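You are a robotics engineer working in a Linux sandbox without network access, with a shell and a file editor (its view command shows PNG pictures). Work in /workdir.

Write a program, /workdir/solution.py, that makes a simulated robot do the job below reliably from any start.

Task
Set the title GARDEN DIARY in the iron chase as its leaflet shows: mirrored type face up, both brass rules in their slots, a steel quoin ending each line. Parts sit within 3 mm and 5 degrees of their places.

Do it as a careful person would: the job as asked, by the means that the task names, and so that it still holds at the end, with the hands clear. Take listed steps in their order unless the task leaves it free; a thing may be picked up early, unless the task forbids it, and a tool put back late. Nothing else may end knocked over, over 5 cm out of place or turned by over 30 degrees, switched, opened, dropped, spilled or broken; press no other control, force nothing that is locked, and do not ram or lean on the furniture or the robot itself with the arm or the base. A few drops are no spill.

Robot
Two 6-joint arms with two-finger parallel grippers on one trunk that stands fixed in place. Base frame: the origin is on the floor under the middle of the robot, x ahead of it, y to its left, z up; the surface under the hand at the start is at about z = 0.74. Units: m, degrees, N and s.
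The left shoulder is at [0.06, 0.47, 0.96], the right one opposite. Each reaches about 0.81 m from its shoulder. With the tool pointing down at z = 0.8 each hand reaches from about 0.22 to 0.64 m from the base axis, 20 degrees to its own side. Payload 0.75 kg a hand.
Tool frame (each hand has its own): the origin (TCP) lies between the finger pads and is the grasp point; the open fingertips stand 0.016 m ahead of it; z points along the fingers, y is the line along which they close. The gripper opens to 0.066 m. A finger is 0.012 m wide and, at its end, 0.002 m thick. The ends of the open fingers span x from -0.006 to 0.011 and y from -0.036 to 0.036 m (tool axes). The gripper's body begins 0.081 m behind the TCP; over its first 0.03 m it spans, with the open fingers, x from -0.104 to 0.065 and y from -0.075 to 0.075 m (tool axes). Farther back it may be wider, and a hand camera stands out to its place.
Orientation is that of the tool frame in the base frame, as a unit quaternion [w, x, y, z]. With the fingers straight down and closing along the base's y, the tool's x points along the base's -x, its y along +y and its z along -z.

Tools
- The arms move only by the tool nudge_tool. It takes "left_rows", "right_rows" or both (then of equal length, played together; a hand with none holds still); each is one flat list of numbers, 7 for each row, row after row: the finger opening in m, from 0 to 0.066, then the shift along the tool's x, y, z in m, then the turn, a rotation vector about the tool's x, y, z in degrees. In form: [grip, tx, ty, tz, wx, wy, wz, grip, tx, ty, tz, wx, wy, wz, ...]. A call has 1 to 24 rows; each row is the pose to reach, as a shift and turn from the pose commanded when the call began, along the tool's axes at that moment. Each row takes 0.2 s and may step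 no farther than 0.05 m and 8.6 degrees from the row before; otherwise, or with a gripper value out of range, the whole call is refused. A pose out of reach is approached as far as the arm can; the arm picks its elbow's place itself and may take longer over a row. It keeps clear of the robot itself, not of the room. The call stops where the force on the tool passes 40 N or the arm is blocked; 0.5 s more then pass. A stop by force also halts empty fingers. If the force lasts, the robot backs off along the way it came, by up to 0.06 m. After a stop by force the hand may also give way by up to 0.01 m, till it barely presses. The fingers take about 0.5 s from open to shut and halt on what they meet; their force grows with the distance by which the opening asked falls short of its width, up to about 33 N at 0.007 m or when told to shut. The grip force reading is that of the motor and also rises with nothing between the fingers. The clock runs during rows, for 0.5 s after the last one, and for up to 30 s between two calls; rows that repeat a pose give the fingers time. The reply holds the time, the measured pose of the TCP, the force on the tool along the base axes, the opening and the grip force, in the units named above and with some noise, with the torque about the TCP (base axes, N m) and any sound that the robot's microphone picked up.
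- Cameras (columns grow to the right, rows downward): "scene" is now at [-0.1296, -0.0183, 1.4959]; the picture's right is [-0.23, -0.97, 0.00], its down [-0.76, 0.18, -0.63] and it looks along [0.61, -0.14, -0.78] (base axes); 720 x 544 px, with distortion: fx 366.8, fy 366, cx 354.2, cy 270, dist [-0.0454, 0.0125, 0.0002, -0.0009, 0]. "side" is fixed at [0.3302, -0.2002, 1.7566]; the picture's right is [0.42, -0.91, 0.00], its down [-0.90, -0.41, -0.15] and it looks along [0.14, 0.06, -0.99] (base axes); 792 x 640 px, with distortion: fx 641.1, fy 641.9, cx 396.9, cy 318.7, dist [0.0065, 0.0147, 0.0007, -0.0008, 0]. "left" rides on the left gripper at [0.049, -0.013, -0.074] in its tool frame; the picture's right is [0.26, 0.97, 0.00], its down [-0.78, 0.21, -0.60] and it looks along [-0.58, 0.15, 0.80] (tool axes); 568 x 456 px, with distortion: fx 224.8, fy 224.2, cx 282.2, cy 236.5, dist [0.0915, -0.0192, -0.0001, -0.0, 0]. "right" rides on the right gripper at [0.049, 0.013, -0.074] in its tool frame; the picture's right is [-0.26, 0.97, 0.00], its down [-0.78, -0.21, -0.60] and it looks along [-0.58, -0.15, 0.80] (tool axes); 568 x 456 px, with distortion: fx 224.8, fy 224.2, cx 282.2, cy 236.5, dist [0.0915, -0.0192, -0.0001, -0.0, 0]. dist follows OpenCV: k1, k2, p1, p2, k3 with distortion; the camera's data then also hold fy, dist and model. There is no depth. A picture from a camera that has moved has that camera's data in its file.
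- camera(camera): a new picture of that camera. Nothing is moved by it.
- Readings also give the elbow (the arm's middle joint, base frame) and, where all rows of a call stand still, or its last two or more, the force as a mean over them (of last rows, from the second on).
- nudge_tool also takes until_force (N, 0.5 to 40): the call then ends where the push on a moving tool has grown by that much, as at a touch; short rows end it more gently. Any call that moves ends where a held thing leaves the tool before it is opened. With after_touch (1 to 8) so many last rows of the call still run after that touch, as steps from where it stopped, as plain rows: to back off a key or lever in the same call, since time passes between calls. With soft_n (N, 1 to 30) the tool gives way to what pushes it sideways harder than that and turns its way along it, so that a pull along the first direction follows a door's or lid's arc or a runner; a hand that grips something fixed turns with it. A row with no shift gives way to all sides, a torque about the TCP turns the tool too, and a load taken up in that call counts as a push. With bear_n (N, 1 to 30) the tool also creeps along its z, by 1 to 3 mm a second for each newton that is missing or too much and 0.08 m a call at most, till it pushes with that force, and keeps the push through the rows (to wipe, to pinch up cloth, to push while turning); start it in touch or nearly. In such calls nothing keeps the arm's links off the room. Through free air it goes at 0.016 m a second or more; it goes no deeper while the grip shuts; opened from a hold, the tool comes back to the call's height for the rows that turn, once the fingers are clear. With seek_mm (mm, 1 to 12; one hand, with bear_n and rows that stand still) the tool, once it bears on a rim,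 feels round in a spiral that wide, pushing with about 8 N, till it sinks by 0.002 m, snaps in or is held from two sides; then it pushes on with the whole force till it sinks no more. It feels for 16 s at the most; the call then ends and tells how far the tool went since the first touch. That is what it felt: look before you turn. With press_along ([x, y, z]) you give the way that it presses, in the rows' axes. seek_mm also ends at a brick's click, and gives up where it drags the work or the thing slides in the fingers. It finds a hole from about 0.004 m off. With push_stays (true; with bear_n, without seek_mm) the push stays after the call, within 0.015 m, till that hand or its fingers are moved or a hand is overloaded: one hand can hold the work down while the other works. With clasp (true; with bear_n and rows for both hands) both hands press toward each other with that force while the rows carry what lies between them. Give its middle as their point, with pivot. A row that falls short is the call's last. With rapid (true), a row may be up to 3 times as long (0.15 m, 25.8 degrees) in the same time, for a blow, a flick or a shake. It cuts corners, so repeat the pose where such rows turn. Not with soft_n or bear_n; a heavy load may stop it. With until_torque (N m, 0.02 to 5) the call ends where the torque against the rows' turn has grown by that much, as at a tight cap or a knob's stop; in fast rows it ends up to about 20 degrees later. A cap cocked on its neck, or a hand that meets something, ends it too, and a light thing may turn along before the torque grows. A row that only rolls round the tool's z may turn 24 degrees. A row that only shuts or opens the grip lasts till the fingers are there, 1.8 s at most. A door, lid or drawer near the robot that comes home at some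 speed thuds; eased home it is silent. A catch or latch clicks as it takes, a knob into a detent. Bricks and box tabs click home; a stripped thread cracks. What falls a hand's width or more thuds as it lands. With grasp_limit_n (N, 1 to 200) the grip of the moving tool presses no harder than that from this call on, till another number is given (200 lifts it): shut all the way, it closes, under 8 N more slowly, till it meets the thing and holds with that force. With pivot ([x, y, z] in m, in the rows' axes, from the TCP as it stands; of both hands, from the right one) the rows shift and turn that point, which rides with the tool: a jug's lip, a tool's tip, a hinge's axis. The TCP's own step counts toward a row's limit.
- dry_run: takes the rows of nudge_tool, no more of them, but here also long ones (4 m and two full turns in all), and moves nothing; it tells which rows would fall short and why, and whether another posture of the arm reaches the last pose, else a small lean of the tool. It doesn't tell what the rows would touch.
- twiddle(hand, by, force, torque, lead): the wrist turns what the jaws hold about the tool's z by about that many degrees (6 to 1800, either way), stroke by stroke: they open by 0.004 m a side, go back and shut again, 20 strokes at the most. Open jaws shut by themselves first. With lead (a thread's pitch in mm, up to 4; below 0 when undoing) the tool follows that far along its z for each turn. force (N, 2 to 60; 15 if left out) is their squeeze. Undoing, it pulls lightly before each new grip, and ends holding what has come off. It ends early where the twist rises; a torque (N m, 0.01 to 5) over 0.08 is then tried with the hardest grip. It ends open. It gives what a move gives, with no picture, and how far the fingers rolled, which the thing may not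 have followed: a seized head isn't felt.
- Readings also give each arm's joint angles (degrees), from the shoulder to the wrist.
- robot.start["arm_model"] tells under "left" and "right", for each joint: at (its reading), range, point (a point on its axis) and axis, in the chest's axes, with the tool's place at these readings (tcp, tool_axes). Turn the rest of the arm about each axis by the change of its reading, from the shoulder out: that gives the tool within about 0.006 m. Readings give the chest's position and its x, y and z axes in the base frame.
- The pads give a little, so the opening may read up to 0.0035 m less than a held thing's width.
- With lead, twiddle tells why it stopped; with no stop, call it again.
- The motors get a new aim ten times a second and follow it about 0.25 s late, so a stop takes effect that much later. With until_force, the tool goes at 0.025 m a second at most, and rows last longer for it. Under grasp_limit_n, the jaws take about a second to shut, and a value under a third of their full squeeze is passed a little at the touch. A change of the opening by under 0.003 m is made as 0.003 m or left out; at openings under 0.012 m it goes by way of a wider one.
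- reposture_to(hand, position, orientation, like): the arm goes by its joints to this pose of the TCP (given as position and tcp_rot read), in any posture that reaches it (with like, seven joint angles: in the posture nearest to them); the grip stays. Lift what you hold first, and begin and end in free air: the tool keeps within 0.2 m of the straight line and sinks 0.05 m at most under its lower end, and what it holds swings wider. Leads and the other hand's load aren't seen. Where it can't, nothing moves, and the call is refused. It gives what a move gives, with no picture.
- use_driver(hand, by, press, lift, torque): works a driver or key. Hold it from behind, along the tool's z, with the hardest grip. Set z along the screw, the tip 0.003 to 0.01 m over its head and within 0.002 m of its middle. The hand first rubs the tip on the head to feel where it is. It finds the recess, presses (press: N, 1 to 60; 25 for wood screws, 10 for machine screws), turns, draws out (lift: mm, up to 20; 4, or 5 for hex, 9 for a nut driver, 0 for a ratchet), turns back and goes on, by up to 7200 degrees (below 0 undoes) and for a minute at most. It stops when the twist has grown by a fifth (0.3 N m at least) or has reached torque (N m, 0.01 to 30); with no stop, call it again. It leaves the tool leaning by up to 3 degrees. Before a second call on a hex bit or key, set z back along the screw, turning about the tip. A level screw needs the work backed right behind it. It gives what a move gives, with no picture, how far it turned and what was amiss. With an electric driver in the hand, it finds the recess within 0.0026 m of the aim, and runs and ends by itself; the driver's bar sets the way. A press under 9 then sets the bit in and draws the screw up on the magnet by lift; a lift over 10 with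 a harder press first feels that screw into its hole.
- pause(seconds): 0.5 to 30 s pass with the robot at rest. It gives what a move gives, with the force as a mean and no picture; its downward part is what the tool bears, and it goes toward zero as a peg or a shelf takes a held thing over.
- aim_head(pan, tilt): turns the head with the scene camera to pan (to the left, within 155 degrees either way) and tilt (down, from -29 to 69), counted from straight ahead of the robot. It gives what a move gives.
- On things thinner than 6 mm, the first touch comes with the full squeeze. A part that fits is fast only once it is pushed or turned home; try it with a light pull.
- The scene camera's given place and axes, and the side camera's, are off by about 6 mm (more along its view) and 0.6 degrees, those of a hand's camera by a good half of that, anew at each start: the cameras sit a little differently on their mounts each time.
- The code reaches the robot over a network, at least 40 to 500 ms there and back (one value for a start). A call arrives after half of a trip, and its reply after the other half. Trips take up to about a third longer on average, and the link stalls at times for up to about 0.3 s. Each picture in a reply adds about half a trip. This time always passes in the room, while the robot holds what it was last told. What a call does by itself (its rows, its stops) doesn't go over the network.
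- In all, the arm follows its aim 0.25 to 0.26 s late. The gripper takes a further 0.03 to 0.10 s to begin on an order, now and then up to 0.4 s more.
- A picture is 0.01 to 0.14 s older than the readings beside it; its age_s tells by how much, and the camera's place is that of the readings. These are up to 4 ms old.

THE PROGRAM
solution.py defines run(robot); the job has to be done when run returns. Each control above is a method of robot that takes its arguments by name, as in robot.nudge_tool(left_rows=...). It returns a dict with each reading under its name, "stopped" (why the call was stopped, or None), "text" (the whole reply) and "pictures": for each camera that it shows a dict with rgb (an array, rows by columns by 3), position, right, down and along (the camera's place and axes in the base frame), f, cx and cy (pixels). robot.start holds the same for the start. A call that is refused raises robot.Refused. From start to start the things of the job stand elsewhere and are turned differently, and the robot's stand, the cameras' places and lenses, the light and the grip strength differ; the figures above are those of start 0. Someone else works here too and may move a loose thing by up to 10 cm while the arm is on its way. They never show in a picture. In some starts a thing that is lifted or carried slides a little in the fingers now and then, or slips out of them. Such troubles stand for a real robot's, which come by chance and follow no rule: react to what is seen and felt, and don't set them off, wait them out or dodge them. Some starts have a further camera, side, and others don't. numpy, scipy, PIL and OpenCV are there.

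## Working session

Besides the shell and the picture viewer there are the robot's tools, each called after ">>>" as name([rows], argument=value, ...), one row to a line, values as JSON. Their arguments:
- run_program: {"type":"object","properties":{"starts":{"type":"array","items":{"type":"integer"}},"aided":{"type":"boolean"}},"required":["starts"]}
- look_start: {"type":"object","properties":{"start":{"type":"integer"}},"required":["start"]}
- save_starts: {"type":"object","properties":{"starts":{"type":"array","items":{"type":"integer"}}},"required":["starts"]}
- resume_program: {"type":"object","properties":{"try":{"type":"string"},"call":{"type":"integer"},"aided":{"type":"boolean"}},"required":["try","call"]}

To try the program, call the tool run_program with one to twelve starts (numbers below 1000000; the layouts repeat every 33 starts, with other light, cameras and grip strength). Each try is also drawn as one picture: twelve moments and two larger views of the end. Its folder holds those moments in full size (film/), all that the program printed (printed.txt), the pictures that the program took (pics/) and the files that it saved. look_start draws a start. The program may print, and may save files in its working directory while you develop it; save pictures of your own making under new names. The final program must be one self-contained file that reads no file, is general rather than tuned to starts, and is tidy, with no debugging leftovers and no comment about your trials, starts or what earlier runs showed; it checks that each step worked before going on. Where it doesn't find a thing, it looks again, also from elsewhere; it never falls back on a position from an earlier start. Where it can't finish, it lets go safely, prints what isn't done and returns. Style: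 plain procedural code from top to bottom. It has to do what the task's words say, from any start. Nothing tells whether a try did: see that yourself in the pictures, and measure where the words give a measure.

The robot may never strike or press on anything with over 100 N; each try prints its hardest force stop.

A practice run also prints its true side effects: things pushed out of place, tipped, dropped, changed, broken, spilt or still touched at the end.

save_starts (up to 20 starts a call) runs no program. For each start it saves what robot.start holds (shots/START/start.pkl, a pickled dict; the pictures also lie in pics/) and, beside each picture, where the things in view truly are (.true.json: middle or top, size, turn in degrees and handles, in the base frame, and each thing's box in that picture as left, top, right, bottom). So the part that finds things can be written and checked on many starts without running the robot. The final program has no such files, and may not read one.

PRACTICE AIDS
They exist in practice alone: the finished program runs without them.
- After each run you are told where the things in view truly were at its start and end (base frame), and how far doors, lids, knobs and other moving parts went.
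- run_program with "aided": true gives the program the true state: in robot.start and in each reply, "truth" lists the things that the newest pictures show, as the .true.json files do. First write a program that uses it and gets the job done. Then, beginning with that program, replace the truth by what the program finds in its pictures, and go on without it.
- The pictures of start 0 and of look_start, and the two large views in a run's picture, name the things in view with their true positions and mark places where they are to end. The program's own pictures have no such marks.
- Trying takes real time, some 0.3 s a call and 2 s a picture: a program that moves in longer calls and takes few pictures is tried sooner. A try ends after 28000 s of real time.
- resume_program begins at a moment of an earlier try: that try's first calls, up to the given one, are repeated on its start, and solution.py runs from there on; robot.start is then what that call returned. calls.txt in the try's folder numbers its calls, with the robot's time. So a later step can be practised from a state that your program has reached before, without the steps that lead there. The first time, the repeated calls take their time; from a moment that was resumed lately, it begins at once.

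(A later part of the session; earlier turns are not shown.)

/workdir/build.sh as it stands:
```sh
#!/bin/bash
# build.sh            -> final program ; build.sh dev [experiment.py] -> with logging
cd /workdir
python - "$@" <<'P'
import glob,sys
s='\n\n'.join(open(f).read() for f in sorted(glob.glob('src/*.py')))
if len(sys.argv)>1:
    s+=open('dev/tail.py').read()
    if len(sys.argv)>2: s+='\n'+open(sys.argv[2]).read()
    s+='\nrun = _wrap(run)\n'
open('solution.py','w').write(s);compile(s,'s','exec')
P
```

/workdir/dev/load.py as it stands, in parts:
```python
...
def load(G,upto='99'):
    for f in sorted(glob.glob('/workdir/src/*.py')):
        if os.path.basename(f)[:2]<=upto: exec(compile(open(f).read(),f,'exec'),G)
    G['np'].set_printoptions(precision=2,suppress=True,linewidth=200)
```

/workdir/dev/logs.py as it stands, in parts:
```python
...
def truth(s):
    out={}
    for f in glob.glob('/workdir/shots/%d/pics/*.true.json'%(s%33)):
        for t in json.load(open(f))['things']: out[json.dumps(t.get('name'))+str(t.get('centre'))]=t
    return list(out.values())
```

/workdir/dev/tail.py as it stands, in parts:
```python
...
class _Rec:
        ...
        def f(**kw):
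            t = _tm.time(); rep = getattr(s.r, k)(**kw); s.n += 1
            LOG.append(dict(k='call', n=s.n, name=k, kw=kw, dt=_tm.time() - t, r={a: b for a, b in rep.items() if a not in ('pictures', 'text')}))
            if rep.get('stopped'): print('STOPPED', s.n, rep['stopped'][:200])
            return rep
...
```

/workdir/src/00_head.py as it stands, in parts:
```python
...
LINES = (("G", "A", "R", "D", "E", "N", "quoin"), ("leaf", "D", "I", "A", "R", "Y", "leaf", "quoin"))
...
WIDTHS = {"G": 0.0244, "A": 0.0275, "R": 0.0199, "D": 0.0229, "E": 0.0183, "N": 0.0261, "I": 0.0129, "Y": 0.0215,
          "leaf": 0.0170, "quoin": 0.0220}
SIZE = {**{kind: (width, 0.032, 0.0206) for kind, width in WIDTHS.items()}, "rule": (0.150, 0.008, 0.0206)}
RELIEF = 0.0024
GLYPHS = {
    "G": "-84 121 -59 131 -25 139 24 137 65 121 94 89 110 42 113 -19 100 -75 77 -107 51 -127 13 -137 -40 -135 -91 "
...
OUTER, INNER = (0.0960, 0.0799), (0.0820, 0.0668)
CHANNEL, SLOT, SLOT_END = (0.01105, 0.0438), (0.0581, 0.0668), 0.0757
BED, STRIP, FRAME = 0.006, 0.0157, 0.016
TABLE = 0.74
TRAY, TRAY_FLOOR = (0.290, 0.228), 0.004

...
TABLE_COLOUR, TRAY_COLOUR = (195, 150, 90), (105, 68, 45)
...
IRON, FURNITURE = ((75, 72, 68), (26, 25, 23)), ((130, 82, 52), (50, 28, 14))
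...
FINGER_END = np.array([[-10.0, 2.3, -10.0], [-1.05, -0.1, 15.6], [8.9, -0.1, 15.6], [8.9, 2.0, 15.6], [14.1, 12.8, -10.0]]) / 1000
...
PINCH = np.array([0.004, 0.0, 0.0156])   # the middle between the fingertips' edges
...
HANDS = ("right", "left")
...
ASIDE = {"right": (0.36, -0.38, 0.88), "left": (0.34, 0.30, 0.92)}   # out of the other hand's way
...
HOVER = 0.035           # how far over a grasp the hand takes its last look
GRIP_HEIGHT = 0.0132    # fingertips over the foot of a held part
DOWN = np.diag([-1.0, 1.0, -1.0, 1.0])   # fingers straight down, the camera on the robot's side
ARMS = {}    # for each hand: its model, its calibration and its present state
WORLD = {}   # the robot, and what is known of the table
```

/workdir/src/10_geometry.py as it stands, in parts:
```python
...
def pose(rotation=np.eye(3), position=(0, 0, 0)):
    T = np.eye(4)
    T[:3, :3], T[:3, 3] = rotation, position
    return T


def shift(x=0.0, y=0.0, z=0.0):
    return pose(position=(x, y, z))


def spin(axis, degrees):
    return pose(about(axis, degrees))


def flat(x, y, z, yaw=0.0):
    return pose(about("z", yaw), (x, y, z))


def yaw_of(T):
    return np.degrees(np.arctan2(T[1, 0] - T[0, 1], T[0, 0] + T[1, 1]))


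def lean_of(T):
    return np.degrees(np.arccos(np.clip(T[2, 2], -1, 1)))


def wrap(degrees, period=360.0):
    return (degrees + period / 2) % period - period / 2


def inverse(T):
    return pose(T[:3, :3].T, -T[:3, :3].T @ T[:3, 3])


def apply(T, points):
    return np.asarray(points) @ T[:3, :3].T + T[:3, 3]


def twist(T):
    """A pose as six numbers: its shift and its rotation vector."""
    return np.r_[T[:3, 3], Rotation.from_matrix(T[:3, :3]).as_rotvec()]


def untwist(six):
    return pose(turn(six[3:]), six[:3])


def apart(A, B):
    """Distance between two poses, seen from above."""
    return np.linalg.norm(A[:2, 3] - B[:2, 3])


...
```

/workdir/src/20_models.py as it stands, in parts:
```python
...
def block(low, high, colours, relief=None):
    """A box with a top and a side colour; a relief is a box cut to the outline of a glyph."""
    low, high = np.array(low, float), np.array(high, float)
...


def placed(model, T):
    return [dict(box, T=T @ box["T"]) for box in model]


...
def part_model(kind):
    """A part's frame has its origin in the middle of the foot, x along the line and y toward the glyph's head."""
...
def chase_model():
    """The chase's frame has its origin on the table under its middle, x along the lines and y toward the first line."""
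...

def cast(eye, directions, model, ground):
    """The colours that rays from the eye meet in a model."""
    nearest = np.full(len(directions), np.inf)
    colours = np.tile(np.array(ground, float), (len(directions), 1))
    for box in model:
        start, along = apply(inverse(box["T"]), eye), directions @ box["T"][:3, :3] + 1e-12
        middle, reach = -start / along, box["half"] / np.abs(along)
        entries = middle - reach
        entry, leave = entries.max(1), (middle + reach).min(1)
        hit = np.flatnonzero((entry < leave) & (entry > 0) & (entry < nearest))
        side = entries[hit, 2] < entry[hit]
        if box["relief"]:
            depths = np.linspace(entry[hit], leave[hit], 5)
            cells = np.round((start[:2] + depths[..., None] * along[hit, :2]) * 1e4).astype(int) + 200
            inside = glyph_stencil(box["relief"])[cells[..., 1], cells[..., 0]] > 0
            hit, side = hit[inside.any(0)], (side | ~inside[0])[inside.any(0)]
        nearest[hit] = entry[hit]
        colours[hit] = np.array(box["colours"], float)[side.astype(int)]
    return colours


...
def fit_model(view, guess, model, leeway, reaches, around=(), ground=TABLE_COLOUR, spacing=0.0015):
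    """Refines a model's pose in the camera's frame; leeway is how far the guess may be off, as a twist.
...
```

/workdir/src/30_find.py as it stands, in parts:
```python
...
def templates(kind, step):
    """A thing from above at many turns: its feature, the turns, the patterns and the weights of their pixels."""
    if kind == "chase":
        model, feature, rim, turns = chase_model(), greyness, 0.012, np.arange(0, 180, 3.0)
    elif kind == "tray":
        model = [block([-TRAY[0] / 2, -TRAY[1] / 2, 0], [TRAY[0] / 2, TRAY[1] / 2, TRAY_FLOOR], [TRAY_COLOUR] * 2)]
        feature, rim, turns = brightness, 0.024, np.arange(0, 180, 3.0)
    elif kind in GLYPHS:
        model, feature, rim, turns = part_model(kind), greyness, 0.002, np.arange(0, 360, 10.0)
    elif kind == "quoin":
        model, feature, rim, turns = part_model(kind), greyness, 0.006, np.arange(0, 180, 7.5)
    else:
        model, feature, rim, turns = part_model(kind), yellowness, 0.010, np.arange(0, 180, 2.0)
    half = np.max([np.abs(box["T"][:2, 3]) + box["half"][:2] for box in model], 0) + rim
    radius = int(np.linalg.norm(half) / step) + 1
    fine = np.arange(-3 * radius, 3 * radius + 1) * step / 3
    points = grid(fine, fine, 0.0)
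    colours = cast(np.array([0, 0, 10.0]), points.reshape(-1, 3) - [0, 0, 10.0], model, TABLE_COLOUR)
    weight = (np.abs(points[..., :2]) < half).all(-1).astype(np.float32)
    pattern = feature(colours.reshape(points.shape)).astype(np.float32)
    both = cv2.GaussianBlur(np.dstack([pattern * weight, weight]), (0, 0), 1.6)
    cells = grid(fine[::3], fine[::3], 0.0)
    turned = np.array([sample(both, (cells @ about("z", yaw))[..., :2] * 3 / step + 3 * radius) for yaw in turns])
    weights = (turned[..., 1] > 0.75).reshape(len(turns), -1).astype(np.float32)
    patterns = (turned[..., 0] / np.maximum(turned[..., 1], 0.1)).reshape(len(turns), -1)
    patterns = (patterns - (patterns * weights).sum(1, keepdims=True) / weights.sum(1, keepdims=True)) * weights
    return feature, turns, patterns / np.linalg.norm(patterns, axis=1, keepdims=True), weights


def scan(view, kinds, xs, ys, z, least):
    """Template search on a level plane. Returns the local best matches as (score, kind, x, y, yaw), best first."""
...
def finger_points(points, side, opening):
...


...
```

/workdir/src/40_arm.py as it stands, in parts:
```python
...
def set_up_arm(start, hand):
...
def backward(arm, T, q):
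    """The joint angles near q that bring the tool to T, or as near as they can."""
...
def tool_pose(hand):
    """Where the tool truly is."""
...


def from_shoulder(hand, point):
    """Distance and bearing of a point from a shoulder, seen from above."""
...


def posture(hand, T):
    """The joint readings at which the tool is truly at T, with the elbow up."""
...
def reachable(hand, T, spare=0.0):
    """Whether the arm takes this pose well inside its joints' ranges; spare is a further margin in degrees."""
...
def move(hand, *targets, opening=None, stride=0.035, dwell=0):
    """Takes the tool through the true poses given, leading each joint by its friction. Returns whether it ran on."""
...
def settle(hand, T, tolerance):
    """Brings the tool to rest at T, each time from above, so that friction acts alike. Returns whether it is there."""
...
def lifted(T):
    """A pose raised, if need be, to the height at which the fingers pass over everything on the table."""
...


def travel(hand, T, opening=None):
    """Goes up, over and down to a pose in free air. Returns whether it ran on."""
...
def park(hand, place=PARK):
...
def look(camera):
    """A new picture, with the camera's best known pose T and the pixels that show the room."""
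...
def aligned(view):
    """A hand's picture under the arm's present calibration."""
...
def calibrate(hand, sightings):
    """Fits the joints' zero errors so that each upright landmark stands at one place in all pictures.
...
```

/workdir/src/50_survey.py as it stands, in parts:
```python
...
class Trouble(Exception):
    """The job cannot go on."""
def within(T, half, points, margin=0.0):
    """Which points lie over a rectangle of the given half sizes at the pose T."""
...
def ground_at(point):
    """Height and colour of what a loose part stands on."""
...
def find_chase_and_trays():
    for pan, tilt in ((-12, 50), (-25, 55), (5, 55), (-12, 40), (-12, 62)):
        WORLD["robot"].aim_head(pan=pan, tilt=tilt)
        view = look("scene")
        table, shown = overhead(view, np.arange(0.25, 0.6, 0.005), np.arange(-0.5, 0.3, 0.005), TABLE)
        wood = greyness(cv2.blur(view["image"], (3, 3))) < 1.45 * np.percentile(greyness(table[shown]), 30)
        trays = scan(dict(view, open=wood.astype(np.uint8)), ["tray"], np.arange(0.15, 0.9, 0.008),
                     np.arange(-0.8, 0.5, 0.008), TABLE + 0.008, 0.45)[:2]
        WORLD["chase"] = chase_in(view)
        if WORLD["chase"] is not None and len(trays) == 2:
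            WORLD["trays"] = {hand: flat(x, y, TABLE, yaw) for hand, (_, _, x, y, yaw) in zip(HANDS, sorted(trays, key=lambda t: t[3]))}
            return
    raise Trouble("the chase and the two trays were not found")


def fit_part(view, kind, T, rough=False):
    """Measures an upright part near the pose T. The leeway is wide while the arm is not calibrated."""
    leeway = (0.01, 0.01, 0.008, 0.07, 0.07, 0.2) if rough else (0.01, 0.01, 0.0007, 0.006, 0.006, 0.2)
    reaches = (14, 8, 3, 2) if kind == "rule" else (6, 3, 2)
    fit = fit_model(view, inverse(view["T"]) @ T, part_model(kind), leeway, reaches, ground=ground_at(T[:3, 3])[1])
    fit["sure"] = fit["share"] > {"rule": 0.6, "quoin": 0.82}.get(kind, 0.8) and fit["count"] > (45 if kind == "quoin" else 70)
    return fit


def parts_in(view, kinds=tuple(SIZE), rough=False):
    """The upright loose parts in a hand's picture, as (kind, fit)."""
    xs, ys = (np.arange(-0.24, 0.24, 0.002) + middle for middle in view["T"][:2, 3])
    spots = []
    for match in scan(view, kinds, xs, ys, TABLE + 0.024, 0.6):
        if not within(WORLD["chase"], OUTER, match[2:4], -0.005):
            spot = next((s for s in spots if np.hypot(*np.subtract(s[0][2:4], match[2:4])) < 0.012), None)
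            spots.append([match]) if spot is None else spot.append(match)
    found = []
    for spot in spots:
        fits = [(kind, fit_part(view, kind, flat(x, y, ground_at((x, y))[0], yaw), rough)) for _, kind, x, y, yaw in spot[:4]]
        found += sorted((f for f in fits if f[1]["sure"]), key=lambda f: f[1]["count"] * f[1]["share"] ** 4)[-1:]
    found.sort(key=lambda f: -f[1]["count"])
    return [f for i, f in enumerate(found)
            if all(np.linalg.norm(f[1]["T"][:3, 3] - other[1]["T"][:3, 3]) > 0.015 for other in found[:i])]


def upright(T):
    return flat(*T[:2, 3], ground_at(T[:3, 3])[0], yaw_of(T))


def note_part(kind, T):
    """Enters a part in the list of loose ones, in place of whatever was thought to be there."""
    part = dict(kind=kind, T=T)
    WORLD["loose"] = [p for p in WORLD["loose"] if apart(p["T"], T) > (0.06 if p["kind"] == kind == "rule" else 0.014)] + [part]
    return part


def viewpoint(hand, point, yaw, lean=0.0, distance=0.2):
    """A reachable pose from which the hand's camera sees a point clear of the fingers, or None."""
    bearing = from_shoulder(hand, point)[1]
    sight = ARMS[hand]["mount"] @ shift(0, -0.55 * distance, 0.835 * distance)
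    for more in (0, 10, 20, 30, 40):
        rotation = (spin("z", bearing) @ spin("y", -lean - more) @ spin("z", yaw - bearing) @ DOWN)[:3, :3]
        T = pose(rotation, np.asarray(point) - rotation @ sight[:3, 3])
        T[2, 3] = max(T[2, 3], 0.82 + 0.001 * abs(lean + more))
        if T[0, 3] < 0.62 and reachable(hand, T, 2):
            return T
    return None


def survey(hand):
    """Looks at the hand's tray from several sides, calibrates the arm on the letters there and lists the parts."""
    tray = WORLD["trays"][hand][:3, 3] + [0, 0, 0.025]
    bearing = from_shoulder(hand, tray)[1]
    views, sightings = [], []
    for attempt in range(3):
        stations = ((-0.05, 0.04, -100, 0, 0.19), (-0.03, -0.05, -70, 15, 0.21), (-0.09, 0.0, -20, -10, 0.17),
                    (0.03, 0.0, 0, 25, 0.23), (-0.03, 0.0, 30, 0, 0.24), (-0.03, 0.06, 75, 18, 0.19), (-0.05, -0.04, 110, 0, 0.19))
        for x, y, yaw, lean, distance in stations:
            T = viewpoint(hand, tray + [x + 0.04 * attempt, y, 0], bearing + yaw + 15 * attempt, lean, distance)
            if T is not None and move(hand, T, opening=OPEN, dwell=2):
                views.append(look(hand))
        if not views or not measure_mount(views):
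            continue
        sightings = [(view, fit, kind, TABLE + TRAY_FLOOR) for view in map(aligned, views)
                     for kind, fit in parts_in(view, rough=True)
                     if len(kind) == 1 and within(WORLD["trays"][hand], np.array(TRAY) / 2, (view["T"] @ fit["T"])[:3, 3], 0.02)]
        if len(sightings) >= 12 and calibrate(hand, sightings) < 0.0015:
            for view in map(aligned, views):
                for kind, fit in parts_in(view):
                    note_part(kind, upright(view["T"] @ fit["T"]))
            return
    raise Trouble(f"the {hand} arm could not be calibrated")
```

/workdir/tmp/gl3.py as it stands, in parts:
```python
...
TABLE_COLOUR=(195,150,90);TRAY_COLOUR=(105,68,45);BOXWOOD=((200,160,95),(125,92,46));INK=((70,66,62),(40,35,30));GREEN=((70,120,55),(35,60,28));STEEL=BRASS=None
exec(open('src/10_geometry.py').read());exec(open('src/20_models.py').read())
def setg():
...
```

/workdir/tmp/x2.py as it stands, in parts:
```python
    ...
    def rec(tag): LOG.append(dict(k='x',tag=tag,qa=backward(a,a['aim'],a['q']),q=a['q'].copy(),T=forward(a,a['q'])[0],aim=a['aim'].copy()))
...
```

View /workdir/tmp/a.png

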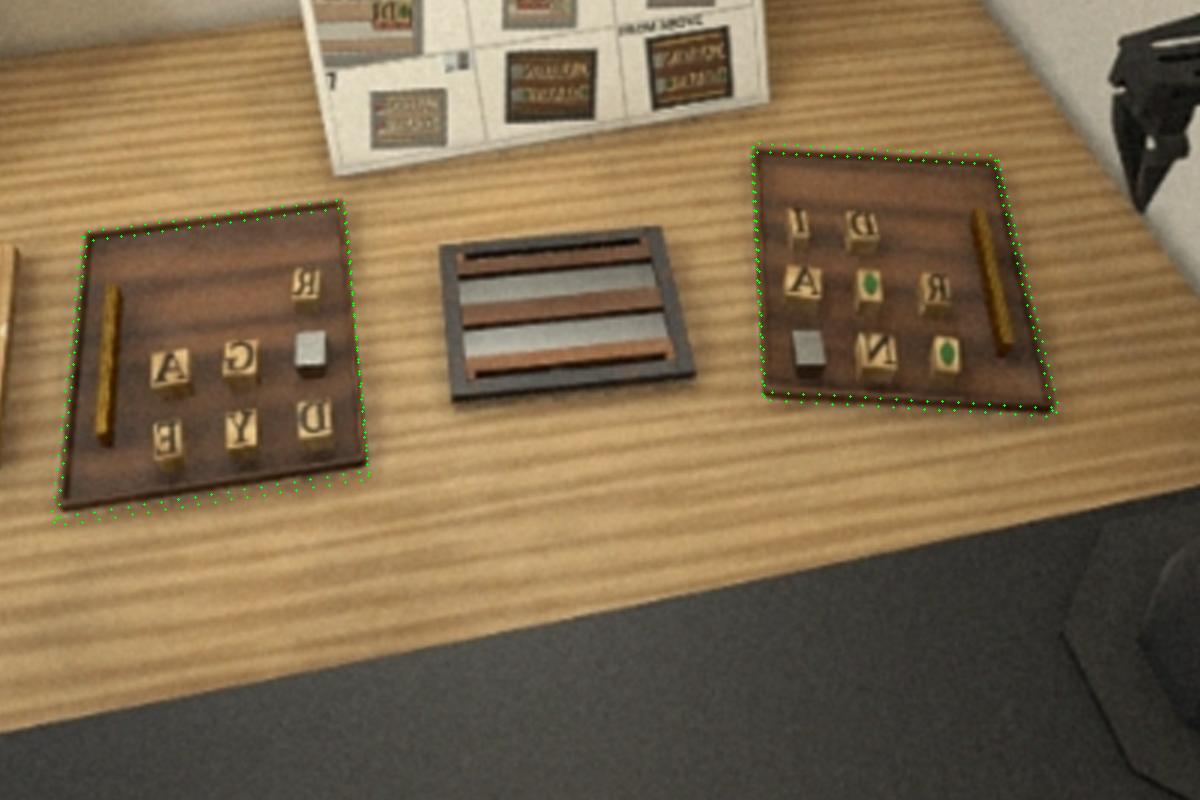

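```bash
cd /workdir && export OPENBLAS_NUM_THREADS=1 && python - <<'E'
p='src/20_models.py';s=open(p).read()
s=s.replace('''def cast(eye,''','''def tray_model():
    return [block([-TRAY[0] / 2, -TRAY[1] / 2, 0], [TRAY[0] / 2, TRAY[1] / 2, TRAY_RIM], (TRAY_COLOUR, TRAY_COLOUR))]


def cast(eye,''')
open(p,'w').write(s)
p='src/00_head.py';s=open(p).read()
s=s.replace("TRAY, TRAY_FLOOR = (0.290, 0.228), 0.004","TRAY, TRAY_FLOOR, TRAY_RIM = (0.290, 0.228), 0.004, 0.011")
open(p,'w').write(s)
p='src/30_find.py';s=open(p).read()
s=s.replace('''        model = [block([-TRAY[0] / 2, -TRAY[1] / 2, 0], [TRAY[0] / 2, TRAY[1] / 2, TRAY_FLOOR], [TRAY_COLOUR] * 2)]
        feature, rim, turns = brightness, 0.024, np.arange(0, 180, 3.0)
''','''        model, feature, rim, turns = tray_model(), brightness, 0.024, np.arange(0, 180, 3.0)
''')
open(p,'w').write(s)
p='src/50_survey.py';s=open(p).read()
s=s.replace('''            WORLD["trays"] = {hand: flat(x, y, TABLE, yaw) for hand, (_, _, x, y, yaw) in zip(HANDS, sorted(trays, key=lambda t: t[3]))}
            return
''','''            for hand, (_, _, x, y, yaw) in zip(HANDS, sorted(trays, key=lambda tray: tray[3])):
                T = view["T"] @ fit_model(view, inverse(view["T"]) @ flat(x, y, TABLE, yaw), tray_model(),
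                                          (0.01, 0.01, 0.0005, 0.002, 0.002, 0.1), (6, 3), spacing=0.005)["T"]
                WORLD["trays"][hand] = flat(*T[:2, 3], TABLE, yaw_of(T))
            return
''')
a=s.index('def fit_part');b=s.index('def viewpoint')
s=s[:a]+'''def fit_part(view, kind, T, rough=False):
    """Measures an upright part near the pose T. The leeway is wide while the arm is not calibrated."""
    leeway = (0.01, 0.01, 0.008, 0.07, 0.07, 0.2) if rough else (0.01, 0.01, 0.001, 0.006, 0.006, 0.2)
    reaches = (14, 8, 3, 2) if kind == "rule" else (6, 3, 2)
    fit = fit_model(view, inverse(view["T"]) @ T, part_model(kind), leeway, reaches, ground=ground_at(T[:3, 3])[1])
    fit["sure"] = fit["share"] > {"rule": 0.6, "quoin": 0.82}.get(kind, 0.8) and fit["count"] > (45 if kind == "quoin" else 70)
    fit["merit"] = fit["count"] * fit["share"] ** 4
    return fit


def parts_in(view, kinds=tuple(SIZE), rough=False, near=None):
    """The upright loose parts in a hand's picture, or only those near a pose, as (kind, fit)."""
    xs, ys = (np.arange(-0.24, 0.24, 0.002) + middle for middle in view["T"][:2, 3])
    if near is not None:
        xs, ys = (np.arange(-0.11, 0.11, 0.002) + middle for middle in near[:2, 3])
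    spots = []
    for match in scan(view, kinds, xs, ys, TABLE + 0.024, 0.6):
        wanted = near is None or apart(near, shift(*match[2:4])) < (0.04 if match[1] == "rule" else 0.02)
        if wanted and not within(WORLD["chase"], OUTER, match[2:4], -0.005):
            spot = next((s for s in spots if np.hypot(*np.subtract(s[0][2:4], match[2:4])) < 0.012), None)
            spots.append([match]) if spot is None else spot.append(match)
    found = []
    for spot in spots:
        fits = [(kind, fit_part(view, kind, flat(x, y, ground_at((x, y))[0], yaw), rough)) for _, kind, x, y, yaw in spot[:4]]
        found += sorted((f for f in fits if f[1]["sure"]), key=lambda f: f[1]["merit"])[-1:]
    found.sort(key=lambda f: -f[1]["count"])
    return [f for i, f in enumerate(found)
            if all(np.linalg.norm(f[1]["T"][:3, 3] - other[1]["T"][:3, 3]) > 0.015 for other in found[:i])]


def upright(T):
    return flat(*T[:2, 3], ground_at(T[:3, 3])[0], yaw_of(T))


def forget(part):
    WORLD["loose"] = [other for other in WORLD["loose"] if other is not part]


def note_part(kind, T, merit=np.inf):
    """Enters a part in the list of loose ones, unless something else has been seen better in that place."""
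    rivals = [p for p in WORLD["loose"] if apart(p["T"], T) < (0.06 if p["kind"] == kind == "rule" else 0.014)]
    if any(rival["merit"] > merit for rival in rivals):
        return None
    for rival in rivals:
        forget(rival)
    if kind in EITHER_WAY and abs(wrap(yaw_of(T) - next((yaw_of(rival["T"]) for rival in rivals), -90))) > 90:
        T = T @ spin("z", 180)
    WORLD["loose"].append(dict(kind=kind, T=T, merit=min(merit, 1000)))
    return WORLD["loose"][-1]


def note_parts_in(view):
    for kind, fit in parts_in(view):
        note_part(kind, upright(view["T"] @ fit["T"]), fit["merit"])


'''+s[b:]
s=s.replace('''            for view in map(aligned, views):
                for kind, fit in parts_in(view):
                    note_part(kind, upright(view["T"] @ fit["T"]))
''','''            for view in views:
                note_parts_in(aligned(view))
''').replace("calibrate(hand, sightings) < 0.0015","calibrate(hand, sightings) < 0.0012")
open(p,'w').write(s)
p='src/00_head.py';s=open(p).read()
s=s.replace("RELIEF = 0.0024\n",'EITHER_WAY = ("N", "I", "leaf", "quoin", "rule")   # these look the same after a half turn\nRELIEF = 0.0024\n')
open(p,'w').write(s)
E
cat > src/60_handling.py <<'E'
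# ---------------------------------------------------------------- taking parts up and putting them down

def grip(kind, quarters=0, lean=0.0):
    """The tool's pose in the frame of a part that it holds: so many quarter turns round it, the camera's side leant down."""
    back = 0.7 * max(0.0, 0.0095 - SIZE[kind][0] / 2) * (quarters % 2 == 0)
    return shift(-back, 0, GRIP_HEIGHT) @ spin("z", 90 * quarters) @ DOWN @ spin("y", -lean) @ shift(*-PINCH)


def width_held(kind, hold):
    return np.abs(hold[:2, 1]) @ SIZE[kind][:2]


def outline(half, spacing=0.006):
    """Points round a rectangle of the given half sizes."""
    corners = np.array([[1, 1, 0], [-1, 1, 0], [-1, -1, 0], [1, -1, 0]]) * [*half[:2], 0]
    return np.vstack([np.linspace(a, b, int(np.linalg.norm(b - a) / spacing) + 2) for a, b in zip(corners, np.roll(corners, 1, 0))])


def clearance(points, T, half):
    """The least distance of points from a rectangle, seen from above; negative if one lies inside."""
    beyond = np.abs((points[:, :2] - T[:2, 3]) @ T[:2, :2]) - np.asarray(half)[:2]
    return np.min(np.linalg.norm(np.maximum(beyond, 0), axis=1) + np.minimum(beyond.max(1), 0), initial=1.0)


def footprints(but=None):
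    """The loose parts as rectangles."""
    return [(part["T"], np.array(SIZE[part["kind"]]) / 2) for part in WORLD["loose"] if part is not but]


def finger_room(T, opening, part):
    """How far the open fingers at the pose T stay from other parts and from the chase."""
    edges = np.vstack([np.linspace(FINGER_END[a], FINGER_END[b], 6) for a, b in ((1, 0), (3, 4), (1, 3))])
    points = apply(T, np.vstack([finger_points(edges, side, opening) for side in (-1, 1)]))
    points = points[points[:, 2] < TABLE + 0.034]
    return min(clearance(points, *rectangle) for rectangle in footprints(part) + [(WORLD["chase"], OUTER)])


def grasps(hand, part, plain=False):
    """The ways in which a hand can take a part, the easiest first, as (grip, pose of the tool, opening).

    A plain grasp is the one in which parts are set. Others come in leant or askew, and the jaws turn the part straight."""
    kind = part["kind"]
    ways = [(abs(lean) + 2.5 * abs(skew) + 8 * (quarters % 2), quarters, lean, skew)
            for quarters in ((0, 2) if kind == "rule" else range(4))
            for lean in (0, 10, -10, 20, -20, 30, -30, 40) for skew in ((0,) if kind == "rule" else (0, 12, -12, 24, -24))]
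    for _, quarters, lean, skew in [(0, 0, 0, 0)] if plain else sorted(ways):
        hold = grip(kind, quarters, lean)
        T = part["T"] @ spin("z", skew) @ hold
        if reachable(hand, T, 1) and reachable(hand, lifted(T), 1):
            span = width_held(kind, spin("z", skew) @ hold)
            for opening in (span + 0.018, span + 0.011):
                if finger_room(T, opening, part) > 0.003:
                    yield hold, T, opening
                    break


def pick(hand, part, grasp):
    """Takes a part after a last look at it. Returns the grip as it truly is, or None if the hand stays empty."""
    kind, (hold, T, opening) = part["kind"], grasp
    from_part = inverse(part["T"]) @ T
    if not travel(hand, shift(z=HOVER * (2 if kind == "rule" else 1)) @ T, opening):
        return None
    view = look(hand)
    seen = [(other, view["T"] @ fit["T"]) for other, fit in parts_in(view, near=part["T"])]
    if not seen:
        forget(part)
        note_parts_in(view)
        return None
    fresh = note_part(*seen[0])
    if apart(fresh["T"], part["T"]) > 0.014 or fresh["kind"] != kind or abs(wrap(yaw_of(fresh["T"]) - yaw_of(part["T"]))) > 10:
        forget(part)
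        return None
    T = fresh["T"] @ from_part
    if not (move(hand, shift(z=0.024) @ T) and settle(hand, T, 0.0015)):
        return None
    truly = inverse(T @ inverse(hold)) @ tool_pose(hand)
    move(hand, opening=0)
    if not holds(hand, kind, hold):
        move(hand, opening=opening)
        return None
    forget(fresh)
    return centred(truly, hold)


def centred(truly, hold):
    """A grip once the jaws have shut: they leave the part its errors along and round the line between them only."""
    miss = twist(inverse(hold) @ truly)
    return hold @ untwist(miss * [1, 0, 1, 0, 1, 0])


def holds(hand, kind, hold):
    return -0.0045 < ARMS[hand]["gap"] - width_held(kind, hold) < 0.002


def free_spot(hand, kind, hold):
    """A pose on the bare table where a hand can put a part down and the right hand can take it plainly, or None."""
    half = np.array(SIZE[kind][:2]) / 2 + (0, 0.016)
    things = footprints() + [(WORLD["chase"], OUTER)] + [(tray, np.array(TRAY) / 2) for tray in WORLD["trays"].values()]
    spots = []
    for x in np.arange(0.26, 0.42, 0.015):
        for y in np.arange(-0.36, 0.09, 0.015):
            for yaw in range(-180, 180, 30):
                T = flat(x, y, TABLE, yaw)
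                reaches = [from_shoulder(h, apply(T @ g, (0, 0, -0.2)))[0] for h, g in ((hand, hold), ("right", grip(kind)))]
                if max(reaches) < 0.58:
                    points = apply(T, outline(half, 0.015))
                    room = min(points[:, 0].min() - TABLE_EDGE, *(clearance(points, *thing) for thing in things))
                    spots.append((max(*reaches, 0.5) - 3 * min(room, 0.025) + 1e-5 * abs(yaw), room, x, y, yaw))
    for _, room, x, y, yaw in sorted(spots):
        T = flat(x, y, TABLE, yaw)
        if room > 0.006 and reachable(hand, T @ hold, 2) and reachable("right", T @ grip(kind), 4):
            return T
    return None


def put_down(hand, kind, hold):
    """Stands a held part on a free spot of the table and lets go of it there. Returns whether it did."""
    spot = free_spot(hand, kind, hold)
    if spot is None:
        raise Trouble("there is no free spot on the table")
    T = spot @ hold
    if not (travel(hand, shift(z=0.03) @ T) and holds(hand, kind, hold) and move(hand, shift(z=-0.004) @ T, stride=0.008)):
        return False
    note_part(kind, upright(tool_pose(hand) @ inverse(hold)))
    move(hand, opening=width_held(kind, hold) + 0.016)
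    move(hand, lifted(tool_pose(hand)), stride=0.02)
    return True
E
cat > src/70_chase.py <<'E'
# ---------------------------------------------------------------- the chase

def places():
    """The parts in the leaflet's order, as (kind, pose in the chase, free length before the line's end)."""
    letters, quoins = [], []
    for line, y in zip(LINES, np.array([1, -1]) * np.mean(CHANNEL)):
        x = INNER[0]
        for kind in line[:-1]:
            x -= 0.00018 + WIDTHS[kind]
            letters.append((kind, shift(x + WIDTHS[kind] / 2, y, BED)))
        quoins.append(("quoin", shift((x - INNER[0]) / 2, y, BED)))
    return letters + [("rule", shift(0, side * np.mean(SLOT), BED)) for side in (1, -1)] + quoins


def measure_chase(view, held=()):
    """Measures the chase in a hand's picture, near where it was last seen. Returns whether it is there."""
    last = WORLD["chase"]
    guess = flat(*last[:3, 3], yaw_of(last))
    around = [box for i in WORLD["set"] for box in placed(part_model(places()[i][0]), places()[i][1])]
    fit = fit_model(view, inverse(view["T"]) @ guess, chase_model(), (0.006, 0.006, 0.002, 0.008, 0.008, 0.06), (10, 5, 2),
                    around + placed(held, inverse(guess)), spacing=0.003)
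    if fit["share"] < 0.55 or fit["count"] < 80:
        return False
    WORLD["chase"] = view["T"] @ fit["T"]
    return True


def find_chase():
    """Looks for the chase with the right hand's camera, from farther off each time."""
    for distance, aside in ((0.22, 0), (0.27, 40), (0.3, -40), (0.34, 80), (0.34, -80)):
        last = WORLD["chase"]
        T = viewpoint("right", last[:3, 3], from_shoulder("right", last[:3, 3])[1] + aside, 0, distance)
        if T is None or not travel("right", T):
            continue
        view = look("right")
        xs, ys = (np.arange(-0.26, 0.26, 0.005) + middle for middle in last[:2, 3])
        for _, _, x, y, yaw in scan(view, ["chase"], xs, ys, TABLE + FRAME, 0.3)[:3]:
            WORLD["chase"] = flat(x, y, TABLE, yaw_of(last) + wrap(yaw - yaw_of(last), 180))
            if measure_chase(view) and measure_chase(view):
                return
        WORLD["chase"] = last
    raise Trouble("the chase was not found")


def workable(chase, spare):
    """Whether the right hand reaches every place of the chase at this pose."""
    return all(reachable("right", chase @ places()[i][1] @ grip(places()[i][0]), spare) for i in (0, 6, 13, 14, 15, 16))


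def working_place():
    """The nearest pose to which the chase slides freely and where it is well in the right hand's reach, or None."""
    chase = WORLD["chase"]
    things = footprints() + [(tray, np.array(TRAY) / 2) for tray in WORLD["trays"].values()]
    rim, choices = apply(chase, outline(OUTER, 0.012)), []
    for x in np.arange(0.33, 0.52, 0.01):
        for y in np.arange(-0.26, -0.04, 0.01):
            way = np.array([x, y, chase[2, 3]]) - chase[:3, 3]
            swept = np.vstack([rim + share * way for share in np.linspace(0.15, 1, 8)])
            room = min(swept[:, 0].min() - TABLE_EDGE, *(clearance(swept, *thing) for thing in things))
            reach = from_shoulder("right", (x, y))[0]
            choices.append((np.linalg.norm(way) + 2 * max(reach - 0.47, 0) + 8 * max(0.012 - room, 0), *way))
    moved = (shift(*way) @ chase for _, *way in sorted(choices))
    return next((T for T in moved if workable(T, 3)), None)


def handles(way):
    """Reachable poses for pinching a strip of the chase and drawing it that way, as (pose of the tool, strip's width)."""
    chase, choices = WORLD["chase"], []
    outer = (CHANNEL[1] + SLOT[0]) / 2
    for y, width in ((0, 2 * CHANNEL[0]), (outer, SLOT[0] - CHANNEL[1]), (-outer, SLOT[0] - CHANNEL[1])):
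        for x in np.arange(-0.06, 0.061, 0.015):
            point = apply(chase, (x, y, STRIP - 0.0055))
            arm = point - chase[:3, 3]
            askew = abs(np.cross(arm, way)[2]) / np.linalg.norm(way) + max(0, -arm @ way / np.linalg.norm(way))
            choices += [(askew + 0.002 * lean + 0.02 * (y != 0), *point, width, lean) for lean in (0, 8, 16, 24)]
    for _, x, y, z, width, lean in sorted(choices):
        bearing = from_shoulder("right", (x, y))[1]
        for yaw in sorted(yaw_of(chase) + np.array([0, 180]), key=lambda yaw: abs(wrap(yaw - bearing))):
            T = flat(x, y, z, bearing) @ spin("y", -lean) @ spin("z", yaw - bearing) @ DOWN @ shift(*-PINCH)
            if all(reachable("right", U, 1) for U in (T, lifted(T), shift(*way) @ T)):
                yield T, width


def draw_chase_near():
    """Slides the chase over the table till the right hand reaches all of it."""
    for _ in range(6):
        find_chase()
        if workable(WORLD["chase"], 2):
            return
        goal = working_place()
        if goal is None:
            break
        way = goal[:3, 3] - WORLD["chase"][:3, 3]
        T, width = next(handles(way), (None, 0))
        if T is None:
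            break
        from_chase = inverse(WORLD["chase"]) @ T
        if not (travel("right", shift(z=0.03) @ T, width + 0.008) and measure_chase(look("right"))):
            continue
        T = WORLD["chase"] @ from_chase
        if settle("right", shift(z=0.01) @ T, 0.0012) and move("right", T, stride=0.004):
            move("right", opening=width - 0.005)
            move("right", shift(*way * (1 + 0.008 / np.linalg.norm(way))) @ T, stride=0.008, dwell=1)
            here = tool_pose("right")
            ARMS["right"]["aim"] = ARMS["right"]["aim"]
            move("right", shift(*-0.002 * way / np.linalg.norm(way)) @ here)
            WORLD["chase"] = upright(shift(*here[:3, 3] - T[:3, 3]) @ WORLD["chase"])
            move("right", opening=width + 0.006)
    raise Trouble("the chase could not be drawn into reach")
E
sed -i '/ARMS\["right"\]\["aim"\] = ARMS/d' src/70_chase.py
sed -i 's/^TABLE = 0.74$/TABLE, TABLE_EDGE = 0.74, 0.23/' src/00_head.py
cat > src/80_setting.py <<'E'
# ---------------------------------------------------------------- setting a part in the chase

def measure_held(view, kind, hold):
    """The grip as the right hand's picture shows it; a part may have slid in the fingers."""
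    seen = inverse(hold @ ARMS["right"]["mount"])
    for leeway, reaches in (((0.001, 0.0003, 0.001, 0.01, 0.015, 0.005), (5, 3, 2)), ((0.005, 0.0003, 0.005, 0.01, 0.15, 0.005), (16, 10, 5, 2))):
        fit = fit_model(view, seen, part_model(kind), leeway, reaches, ground=FURNITURE[0], spacing=0.001)
        if fit["share"] > 0.6 and fit["count"] > 30:
            return inverse(ARMS["right"]["mount"] @ fit["T"])
    return hold


def way_in(kind, place):
    """Poses of a part on its way into its place: tilted, one edge dips in, finds the wall, and the rest follows.

    A step gives that edge's distance from the end and from the wall, its height over the strips (mm), roll and pitch."""
    if kind == "rule":
        steps = ((2.5, 2.5, 3, 10, 1.5), (2.5, 2.5, -3, 10, 1.5), (-3, -3.5, -4, 10, 1.5), (-2, -3.5, -5, 10, 0),
                 (-1, -3, -8, 3, 0), (0, 0, -12, 0, 0))
    else:
        back = -0.3 if kind == "quoin" else 2.5
        steps = ((2.5, 1.6, 4, 6, 0), (back, 1.6, 2, 6, 0), (back, 1.6, -2.5, 6, 0), (back, -2, -4, 6, 0),
                 (back, -1.4, -7, 3, 0), (0, 0, -8, 0, 0), (0, 0, -12, 0, 0))
    seat = WORLD["chase"] @ place
    side = np.sign(apply(inverse(seat), ARMS["right"]["points"][0])[1])
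    corner = np.array(SIZE[kind]) * (0.5, 0.5 * side, 0)
    return [seat @ shift(*corner + (-end / 1000, -side * wall / 1000, STRIP - BED + height / 1000))
            @ spin("x", -side * roll) @ spin("y", pitch) @ shift(*-corner) for end, wall, height, roll, pitch in steps]


def insert(index, hold):
    """Sets the part that the right hand holds and lets go of it. Returns whether it went home."""
    kind, place = places()[index]
    for _ in range(4):
        above = shift(z=0.016) @ way_in(kind, place)[0] @ hold
        if not (travel("right", above) and holds("right", kind, hold)):
            return False
        view = look("right")
        hold = measure_held(view, kind, hold)
        if not measure_chase(view, placed(part_model(kind), tool_pose("right") @ inverse(hold))):
            draw_chase_near()
            continue
        first, *rest = (T @ hold for T in way_in(kind, place))
        if not (move("right", shift(z=0.016) @ first) and settle("right", first, 0.001)):
            continue
        move("right", *rest, stride=0.002, dwell=1)
        reached = inverse(WORLD["chase"] @ place) @ tool_pose("right") @ inverse(hold)
        if reached[2, 3] < 0.002 and holds("right", kind, hold):
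            move("right", opening=SIZE[kind][1] + 0.009)
            move("right", shift(z=0.04) @ WORLD["chase"] @ place @ hold, stride=0.01)
            return True
    return False
E
cat > src/90_run.py <<'E'
# ---------------------------------------------------------------- the job

def fetch(kind):
    """Brings a part of this kind into the right hand, in the plain grip. Returns that grip."""
    for _ in range(8):
        parts = sorted((p for p in WORLD["loose"] if p["kind"] == kind), key=lambda p: from_shoulder("right", p["T"][:3, 3])[0])
        ways = ((hand, plain, part, grasp) for hand, plain in (("right", True), ("right", False), ("left", False))
                for part in parts for grasp in grasps(hand, part, plain) if hand == "left" or part["T"][1, 3] < 0.02)
        hand, plain, part, grasp = next(ways, (None,) * 4)
        if hand is None:
            raise Trouble(f"no {kind} was found")
        if hand == "left":
            park("right", ASIDE)
        hold = pick(hand, part, grasp)
        if hold is not None and plain:
            return hold
        if hold is not None:
            put_down(hand, kind, hold)
        if hand == "left":
            park("left", ASIDE)
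    raise Trouble(f"no {kind} could be taken")


def run(robot):
    WORLD.update(robot=robot, trays={}, loose=[], set=[])
    for hand in HANDS:
        set_up_arm(robot.start, hand)
    for hand in HANDS:
        park(hand)
    find_chase_and_trays()
    survey("left")
    park("left", ASIDE)
    survey("right")
    draw_chase_near()
    for index, (kind, _) in enumerate(places()):
        if not insert(index, fetch(kind)):
            raise Trouble(f"{kind} did not go in")
        WORLD["set"].append(index)
    park("right")
E
cat > tmp/lay2.py <<'E'
import sys;sys.path.insert(0,'/workdir/dev');from load import *;load(globals(),'99');from logs import *
def layout(s):
    st=pickle.load(open('shots/%d/start.pkl'%s,'rb'));tr=truth(s)
    for h in HANDS: set_up_arm(st,h)
    c=[t for t in tr if 'chase' in t['name']][0]
    parts=[]
    for t in tr:
        n=t['name']
        k=n.split()[1].upper() if n.startswith('letter') else 'leaf' if 'leaf orn' in n else 'rule' if 'rule' in n else 'quoin' if 'quoin' in n else None
        if k: parts.append(dict(kind=k,T=flat(*t['centre'][:2],.744,t['yaw']),merit=100))
    g=lambda k,left:[p['T'][:2,3] for p in parts if p['kind']==k and (p['T'][1,3]>-.15)==left][0]
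    d=g('G',True)-g('Y',True)+g('A',True)-g('E',True);yl=np.degrees(np.arctan2(d[1],d[0]))
    d=g('I',False)-g('A',False)+g('D',False)-g('N',False);yr=np.degrees(np.arctan2(d[1],d[0]))
    trays=dict(left=flat(*g('G',True),TABLE,yl)@shift(.036,.027),right=flat(*g('N',False),TABLE,yr)@shift(.106,-.027))
    parts.append(dict(kind='rule',T=trays['left']@flat(0,.085,.004,0),merit=100));parts.append(dict(kind='quoin',T=trays['right']@flat(-.106,.081,.004,-90),merit=100))
    WORLD.update(chase=flat(*c['centre'][:2],TABLE,c['yaw']),loose=parts,trays=trays,set=[])
if __name__=='__main__':
  for s in range(33):
    layout(s);t0=time.process_time()
    C=WORLD['chase'];row='%d ch(%.2f,%.2f,%d)'%(s,*C[:2,3],yaw_of(C))
    if not workable(C,2):
        G=working_place()
        if G is None: print(row,'NO PLACE');continue
        way=G[:3,3]-C[:3,3];T,w=next(handles(way),(None,0))
        sw=np.vstack([apply(C,outline(OUTER))+k*way for k in np.linspace(0,1,12)])
        row+=' ->(%.2f,%.2f) room %d %s'%(*G[:2,3],1000*min(clearance(sw,t,np.array(TRAY)/2) for t in WORLD['trays'].values()),'NO HANDLE' if T is None else 'h(%d,%d) ln%d'%(*apply(inverse(C)@T,PINCH)[:2]*1000,180-lean_of(T)))
        WORLD['chase']=G
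    for p in list(WORLD['loose']):
        h='left' if p['T'][1,3]>-.15 else 'right'
        if h=='right' and next(grasps(h,p,True),None): continue
        g=next(grasps(h,p),None)
        if g is None: row+=' %s:NONE(%.3f)'%(p['kind'],from_shoulder(h,p['T'][:3,3])[0]);continue
        ln=180-lean_of(g[1]);sk=wrap(yaw_of(inverse(p['T'])@g[1]@inverse(g[0])))
        if ln>15 or p['kind']=='rule' or h=='right':
            sp=free_spot(h,p['kind'],g[0]);row+=' %s%s:%d/%d'%(h[0],p['kind'],round(ln),round(sk))+(' NOSPOT' if sp is None else '@%.2f,%.2f'%(*sp[:2,3],) if p['kind']=='rule' else '')
    print(row,'t%.0f'%(time.process_time()-t0))
E
python tmp/lay2.py
```

```text
0 ch(0.53,-0.16,-9) ->(0.45,-0.20) room 21 h(0,0) ln0 lR:40/-24 lquoin:30/0 lrule:0/0@0.28,0.00 t2
1 ch(0.56,-0.16,4) ->(0.45,-0.20) room 20 h(-15,0) ln0 lR:40/0 lquoin:20/0 lrule:0/0@0.28,0.00 t2
2 ch(0.52,-0.11,-90) ->(0.41,-0.16) room 15 h(0,0) ln0 lR:40/-12 rI:10/0 lquoin:20/0 lrule:10/0@0.28,-0.01 t3
3 ch(0.65,-0.10,-7) ->(0.38,-0.12) room 11 h(-29,0) ln24 lR:20/0 rI:10/0 lrule:0/0@0.26,0.00 t3
4 ch(0.50,-0.16,-1) ->(0.43,-0.18) room 19 h(0,0) ln0 lrule:0/0@0.28,0.00 t1
5 ch(0.52,-0.16,-91) ->(0.43,-0.18) room 19 h(0,0) ln0 lR:20/0 lrule:0/0@0.28,0.00 t1
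6 ch(0.53,-0.09,-91) ->(0.41,-0.15) room 17 h(0,0) ln7 lrule:0/0@0.28,0.00 t1
7 ch(0.49,-0.10,-96) ->(0.36,-0.11) room 16 h(0,0) ln0 lR:20/0 lrule:0/0@0.26,0.03 t1
8 ch(0.40,-0.15,-179) lrule:0/0@0.28,0.03 t1
9 ch(0.48,-0.15,-95) ->(0.43,-0.18) room 13 h(0,0) ln0 lR:20/0 lrule:0/0@0.28,0.00 t1
10 ch(0.53,-0.10,-82) ->(0.37,-0.11) room 16 h(0,0) ln7 lR:40/0 lquoin:20/0 lrule:0/0@0.32,0.03 t2
11 ch(0.39,-0.10,-169) lR:20/0 lrule:0/0@0.28,0.06 t1
12 ch(0.58,-0.15,160) ->(0.43,-0.18) room 17 h(0,0) ln7 lR:30/0 lrule:0/0@0.28,0.00 t1
13 ch(0.59,-0.14,92) ->(0.41,-0.16) room 14 h(0,50) ln0 lR:30/0 lrule:0/0@0.28,0.00 t1
14 ch(0.53,-0.14,-177) ->(0.44,-0.19) room 23 h(0,0) ln0 lR:30/0 lrule:0/0@0.28,0.00 t1
15 ch(0.51,-0.14,-92) ->(0.43,-0.18) room 16 h(0,0) ln0 lR:40/0 lquoin:20/0 lrule:0/0@0.28,0.00 t2
16 ch(0.46,-0.16,-165) lR:20/0 lrule:0/0@0.28,0.00 t1
17 ch(0.47,-0.16,-91) lR:40/0 lquoin:20/0 lrule:0/0@0.28,0.00 t2
18 ch(0.51,-0.10,9) ->(0.39,-0.13) room 14 h(0,0) ln0 lG:20/0 lR:40/-24 lquoin:20/0 lrule:10/0@0.34,0.00 t2
19 ch(0.52,-0.10,-90) ->(0.42,-0.17) room 22 h(0,0) ln0 lR:20/0 lrule:0/0@0.28,0.00 t1
20 ch(0.44,-0.11,0) ->(0.39,-0.14) room 12 h(0,0) ln0 lR:40/0 rD:10/0 rI:10/0 lquoin:20/0 lrule:10/0@0.34,-0.01 t4
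21 ch(0.52,-0.14,-93) ->(0.44,-0.19) room 25 h(0,0) ln0 lrule:0/0@0.28,0.00 t1
22 ch(0.62,-0.15,101) ->(0.41,-0.16) room 14 h(0,0) ln16 lR:40/0 lquoin:20/0 lrule:0/0@0.28,0.02 t2
23 ch(0.49,-0.15,-172) ->(0.43,-0.18) room 54 h(0,0) ln0 lR:30/0 lrule:0/0@0.28,0.00 t1
24 ch(0.51,-0.16,-96) ->(0.44,-0.19) room 18 h(0,0) ln0 lR:30/0 lrule:0/0@0.28,0.00 t1
25 ch(0.58,-0.08,-3) ->(0.38,-0.12) room 12 h(-44,0) ln8 lR:20/0 rI:10/0 lrule:0/0@0.32,0.00 t3
26 ch(0.46,-0.14,-94) lR:30/-12 lquoin:20/0 lrule:0/0@0.28,0.00 t1
27 ch(0.49,-0.14,-12) ->(0.41,-0.16) room 18 h(0,0) ln0 lR:20/0 lrule:0/0@0.28,0.00 t1
28 ch(0.55,-0.15,102) ->(0.44,-0.19) room 12 h(0,0) ln0 lR:40/0 lquoin:20/0 lrule:0/0@0.28,0.00 t2
29 ch(0.46,-0.15,11) ->(0.43,-0.18) room 13 h(0,0) ln0 lrule:0/0@0.28,-0.06 t1
30 ch(0.50,-0.10,14) ->(0.42,-0.17) room 20 h(0,0) ln0 lrule:0/0@0.28,0.00 t1
31 ch(0.51,-0.15,93) ->(0.44,-0.19) room 32 h(0,0) ln0 lR:20/0 lrule:0/0@0.28,0.00 t1
32 ch(0.57,-0.16,17) ->(0.44,-0.19) room 12 h(-15,0) ln0 lR:40/-12 rI:10/0 lquoin:30/0 lrule:0/0@0.28,0.00 t3
```

```bash
cd /workdir && export OPENBLAS_NUM_THREADS=1 && cat > dev/tail.py <<'E'


# ---- dev logging (not part of the final program)
import pickle as _pk, time as _tm, traceback as _tb, builtins as _bi, copy as _cp
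np.set_printoptions(precision=2, suppress=True, linewidth=200)
LOG = []
def _state():
    return dict(arms=_cp.deepcopy(ARMS), world=_cp.deepcopy({k: v for k, v in WORLD.items() if k != 'robot'}))
class _Rec:
    def __init__(s, r): s.r = r; s.start = r.start; s.Refused = r.Refused; s.n = globals().get('_N0', 0)
    def __getattr__(s, k):
        def f(**kw):
            t = _tm.time(); rep = getattr(s.r, k)(**kw); s.n += 1
            LOG.append(dict(k='call', n=s.n, name=k, kw=kw, dt=_tm.time() - t, text=rep.get('text', '')[-1500:], r={a: b for a, b in rep.items() if a not in ('pictures', 'text')}))
            if rep.get('stopped'): print('STOPPED', s.n, rep['stopped'][:110])
            return rep
        return f
_look, _move = look, move
def look(camera):
    v = _look(camera)
    LOG.append(dict(k='view', n=WORLD['robot'].n, v={a: b for a, b in v.items() if a not in ('image', 'open', 'rgb')}, png=cv2.imencode('.png', v['rgb'])[1], **_state()))
    return v
def move(hand, *t, **kw):
    q0 = ARMS[hand]['q'].copy(); ok = _move(hand, *t, **kw); a = ARMS[hand]
    LOG.append(dict(k='move', n=WORLD['robot'].n, h=hand, q0=q0, q=a['q'].copy(), qa=backward(a, a['aim'], a['q']), trim=a['trim'].copy(), goal=posture(hand, t[-1]) if t else q0, T=tool_pose(hand), targets=t, kw=kw, gap=a['gap'], ok=ok))
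    return ok
def _slim(x):
    if isinstance(x, dict): return 'view' if 'rgb' in x else {k: _slim(v) for k, v in x.items()}
    if isinstance(x, (list, tuple)): return [_slim(v) for v in x]
    return x
def _spy(name, state=False):
    fn = globals()[name]
    def f(*a, **kw):
        LOG.append(dict(k='in', name=name, n=WORLD['robot'].n, a=_slim(a), **(_state() if state else {})))
        r = fn(*a, **kw)
        LOG.append(dict(k='out', name=name, n=WORLD['robot'].n, a=_slim(a), r=_slim(r), chase=WORLD.get('chase'), cpu=_tm.process_time()))
        return r
    globals()[name] = f
for _n in 'pick put_down insert fetch survey draw_chase_near search set_part inspect stand_up'.split():
    if _n in globals(): _spy(_n, True)
for _n in 'measure_held measure_chase settle calibrate find_chase check_seat'.split():
    if _n in globals(): _spy(_n)
_fit = fit_model
def fit_model(view, guess, model, *a, **kw):
    r = _fit(view, guess, model, *a, **kw)
    LOG.append(dict(k='fit', n=WORLD['robot'].n, what='chase' if len(model) > 5 else model[-1]['relief'] or '%.0fx%.0f' % tuple(model[0]['half'][:2] * 2000), guess=guess, T=r['T'], share=r['share'], count=r['count']))
    return r
def _wrap(fn):
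    def run(robot):
        t0 = _tm.time(); c0 = _tm.process_time(); rec = _Rec(robot)
        try: fn(rec)
        except Exception: print(_tb.format_exc()[-900:])
        finally:
            print('calls', rec.n, 'pics', sum(e['k'] == 'view' for e in LOG), 'real', round(_tm.time() - t0), 'cpu', round(_tm.process_time() - c0))
            _pk.dump(dict(log=LOG, end=_state()), open('log.pkl', 'wb'))
    return run
E
./build.sh dev
```

```text
(no output)
```

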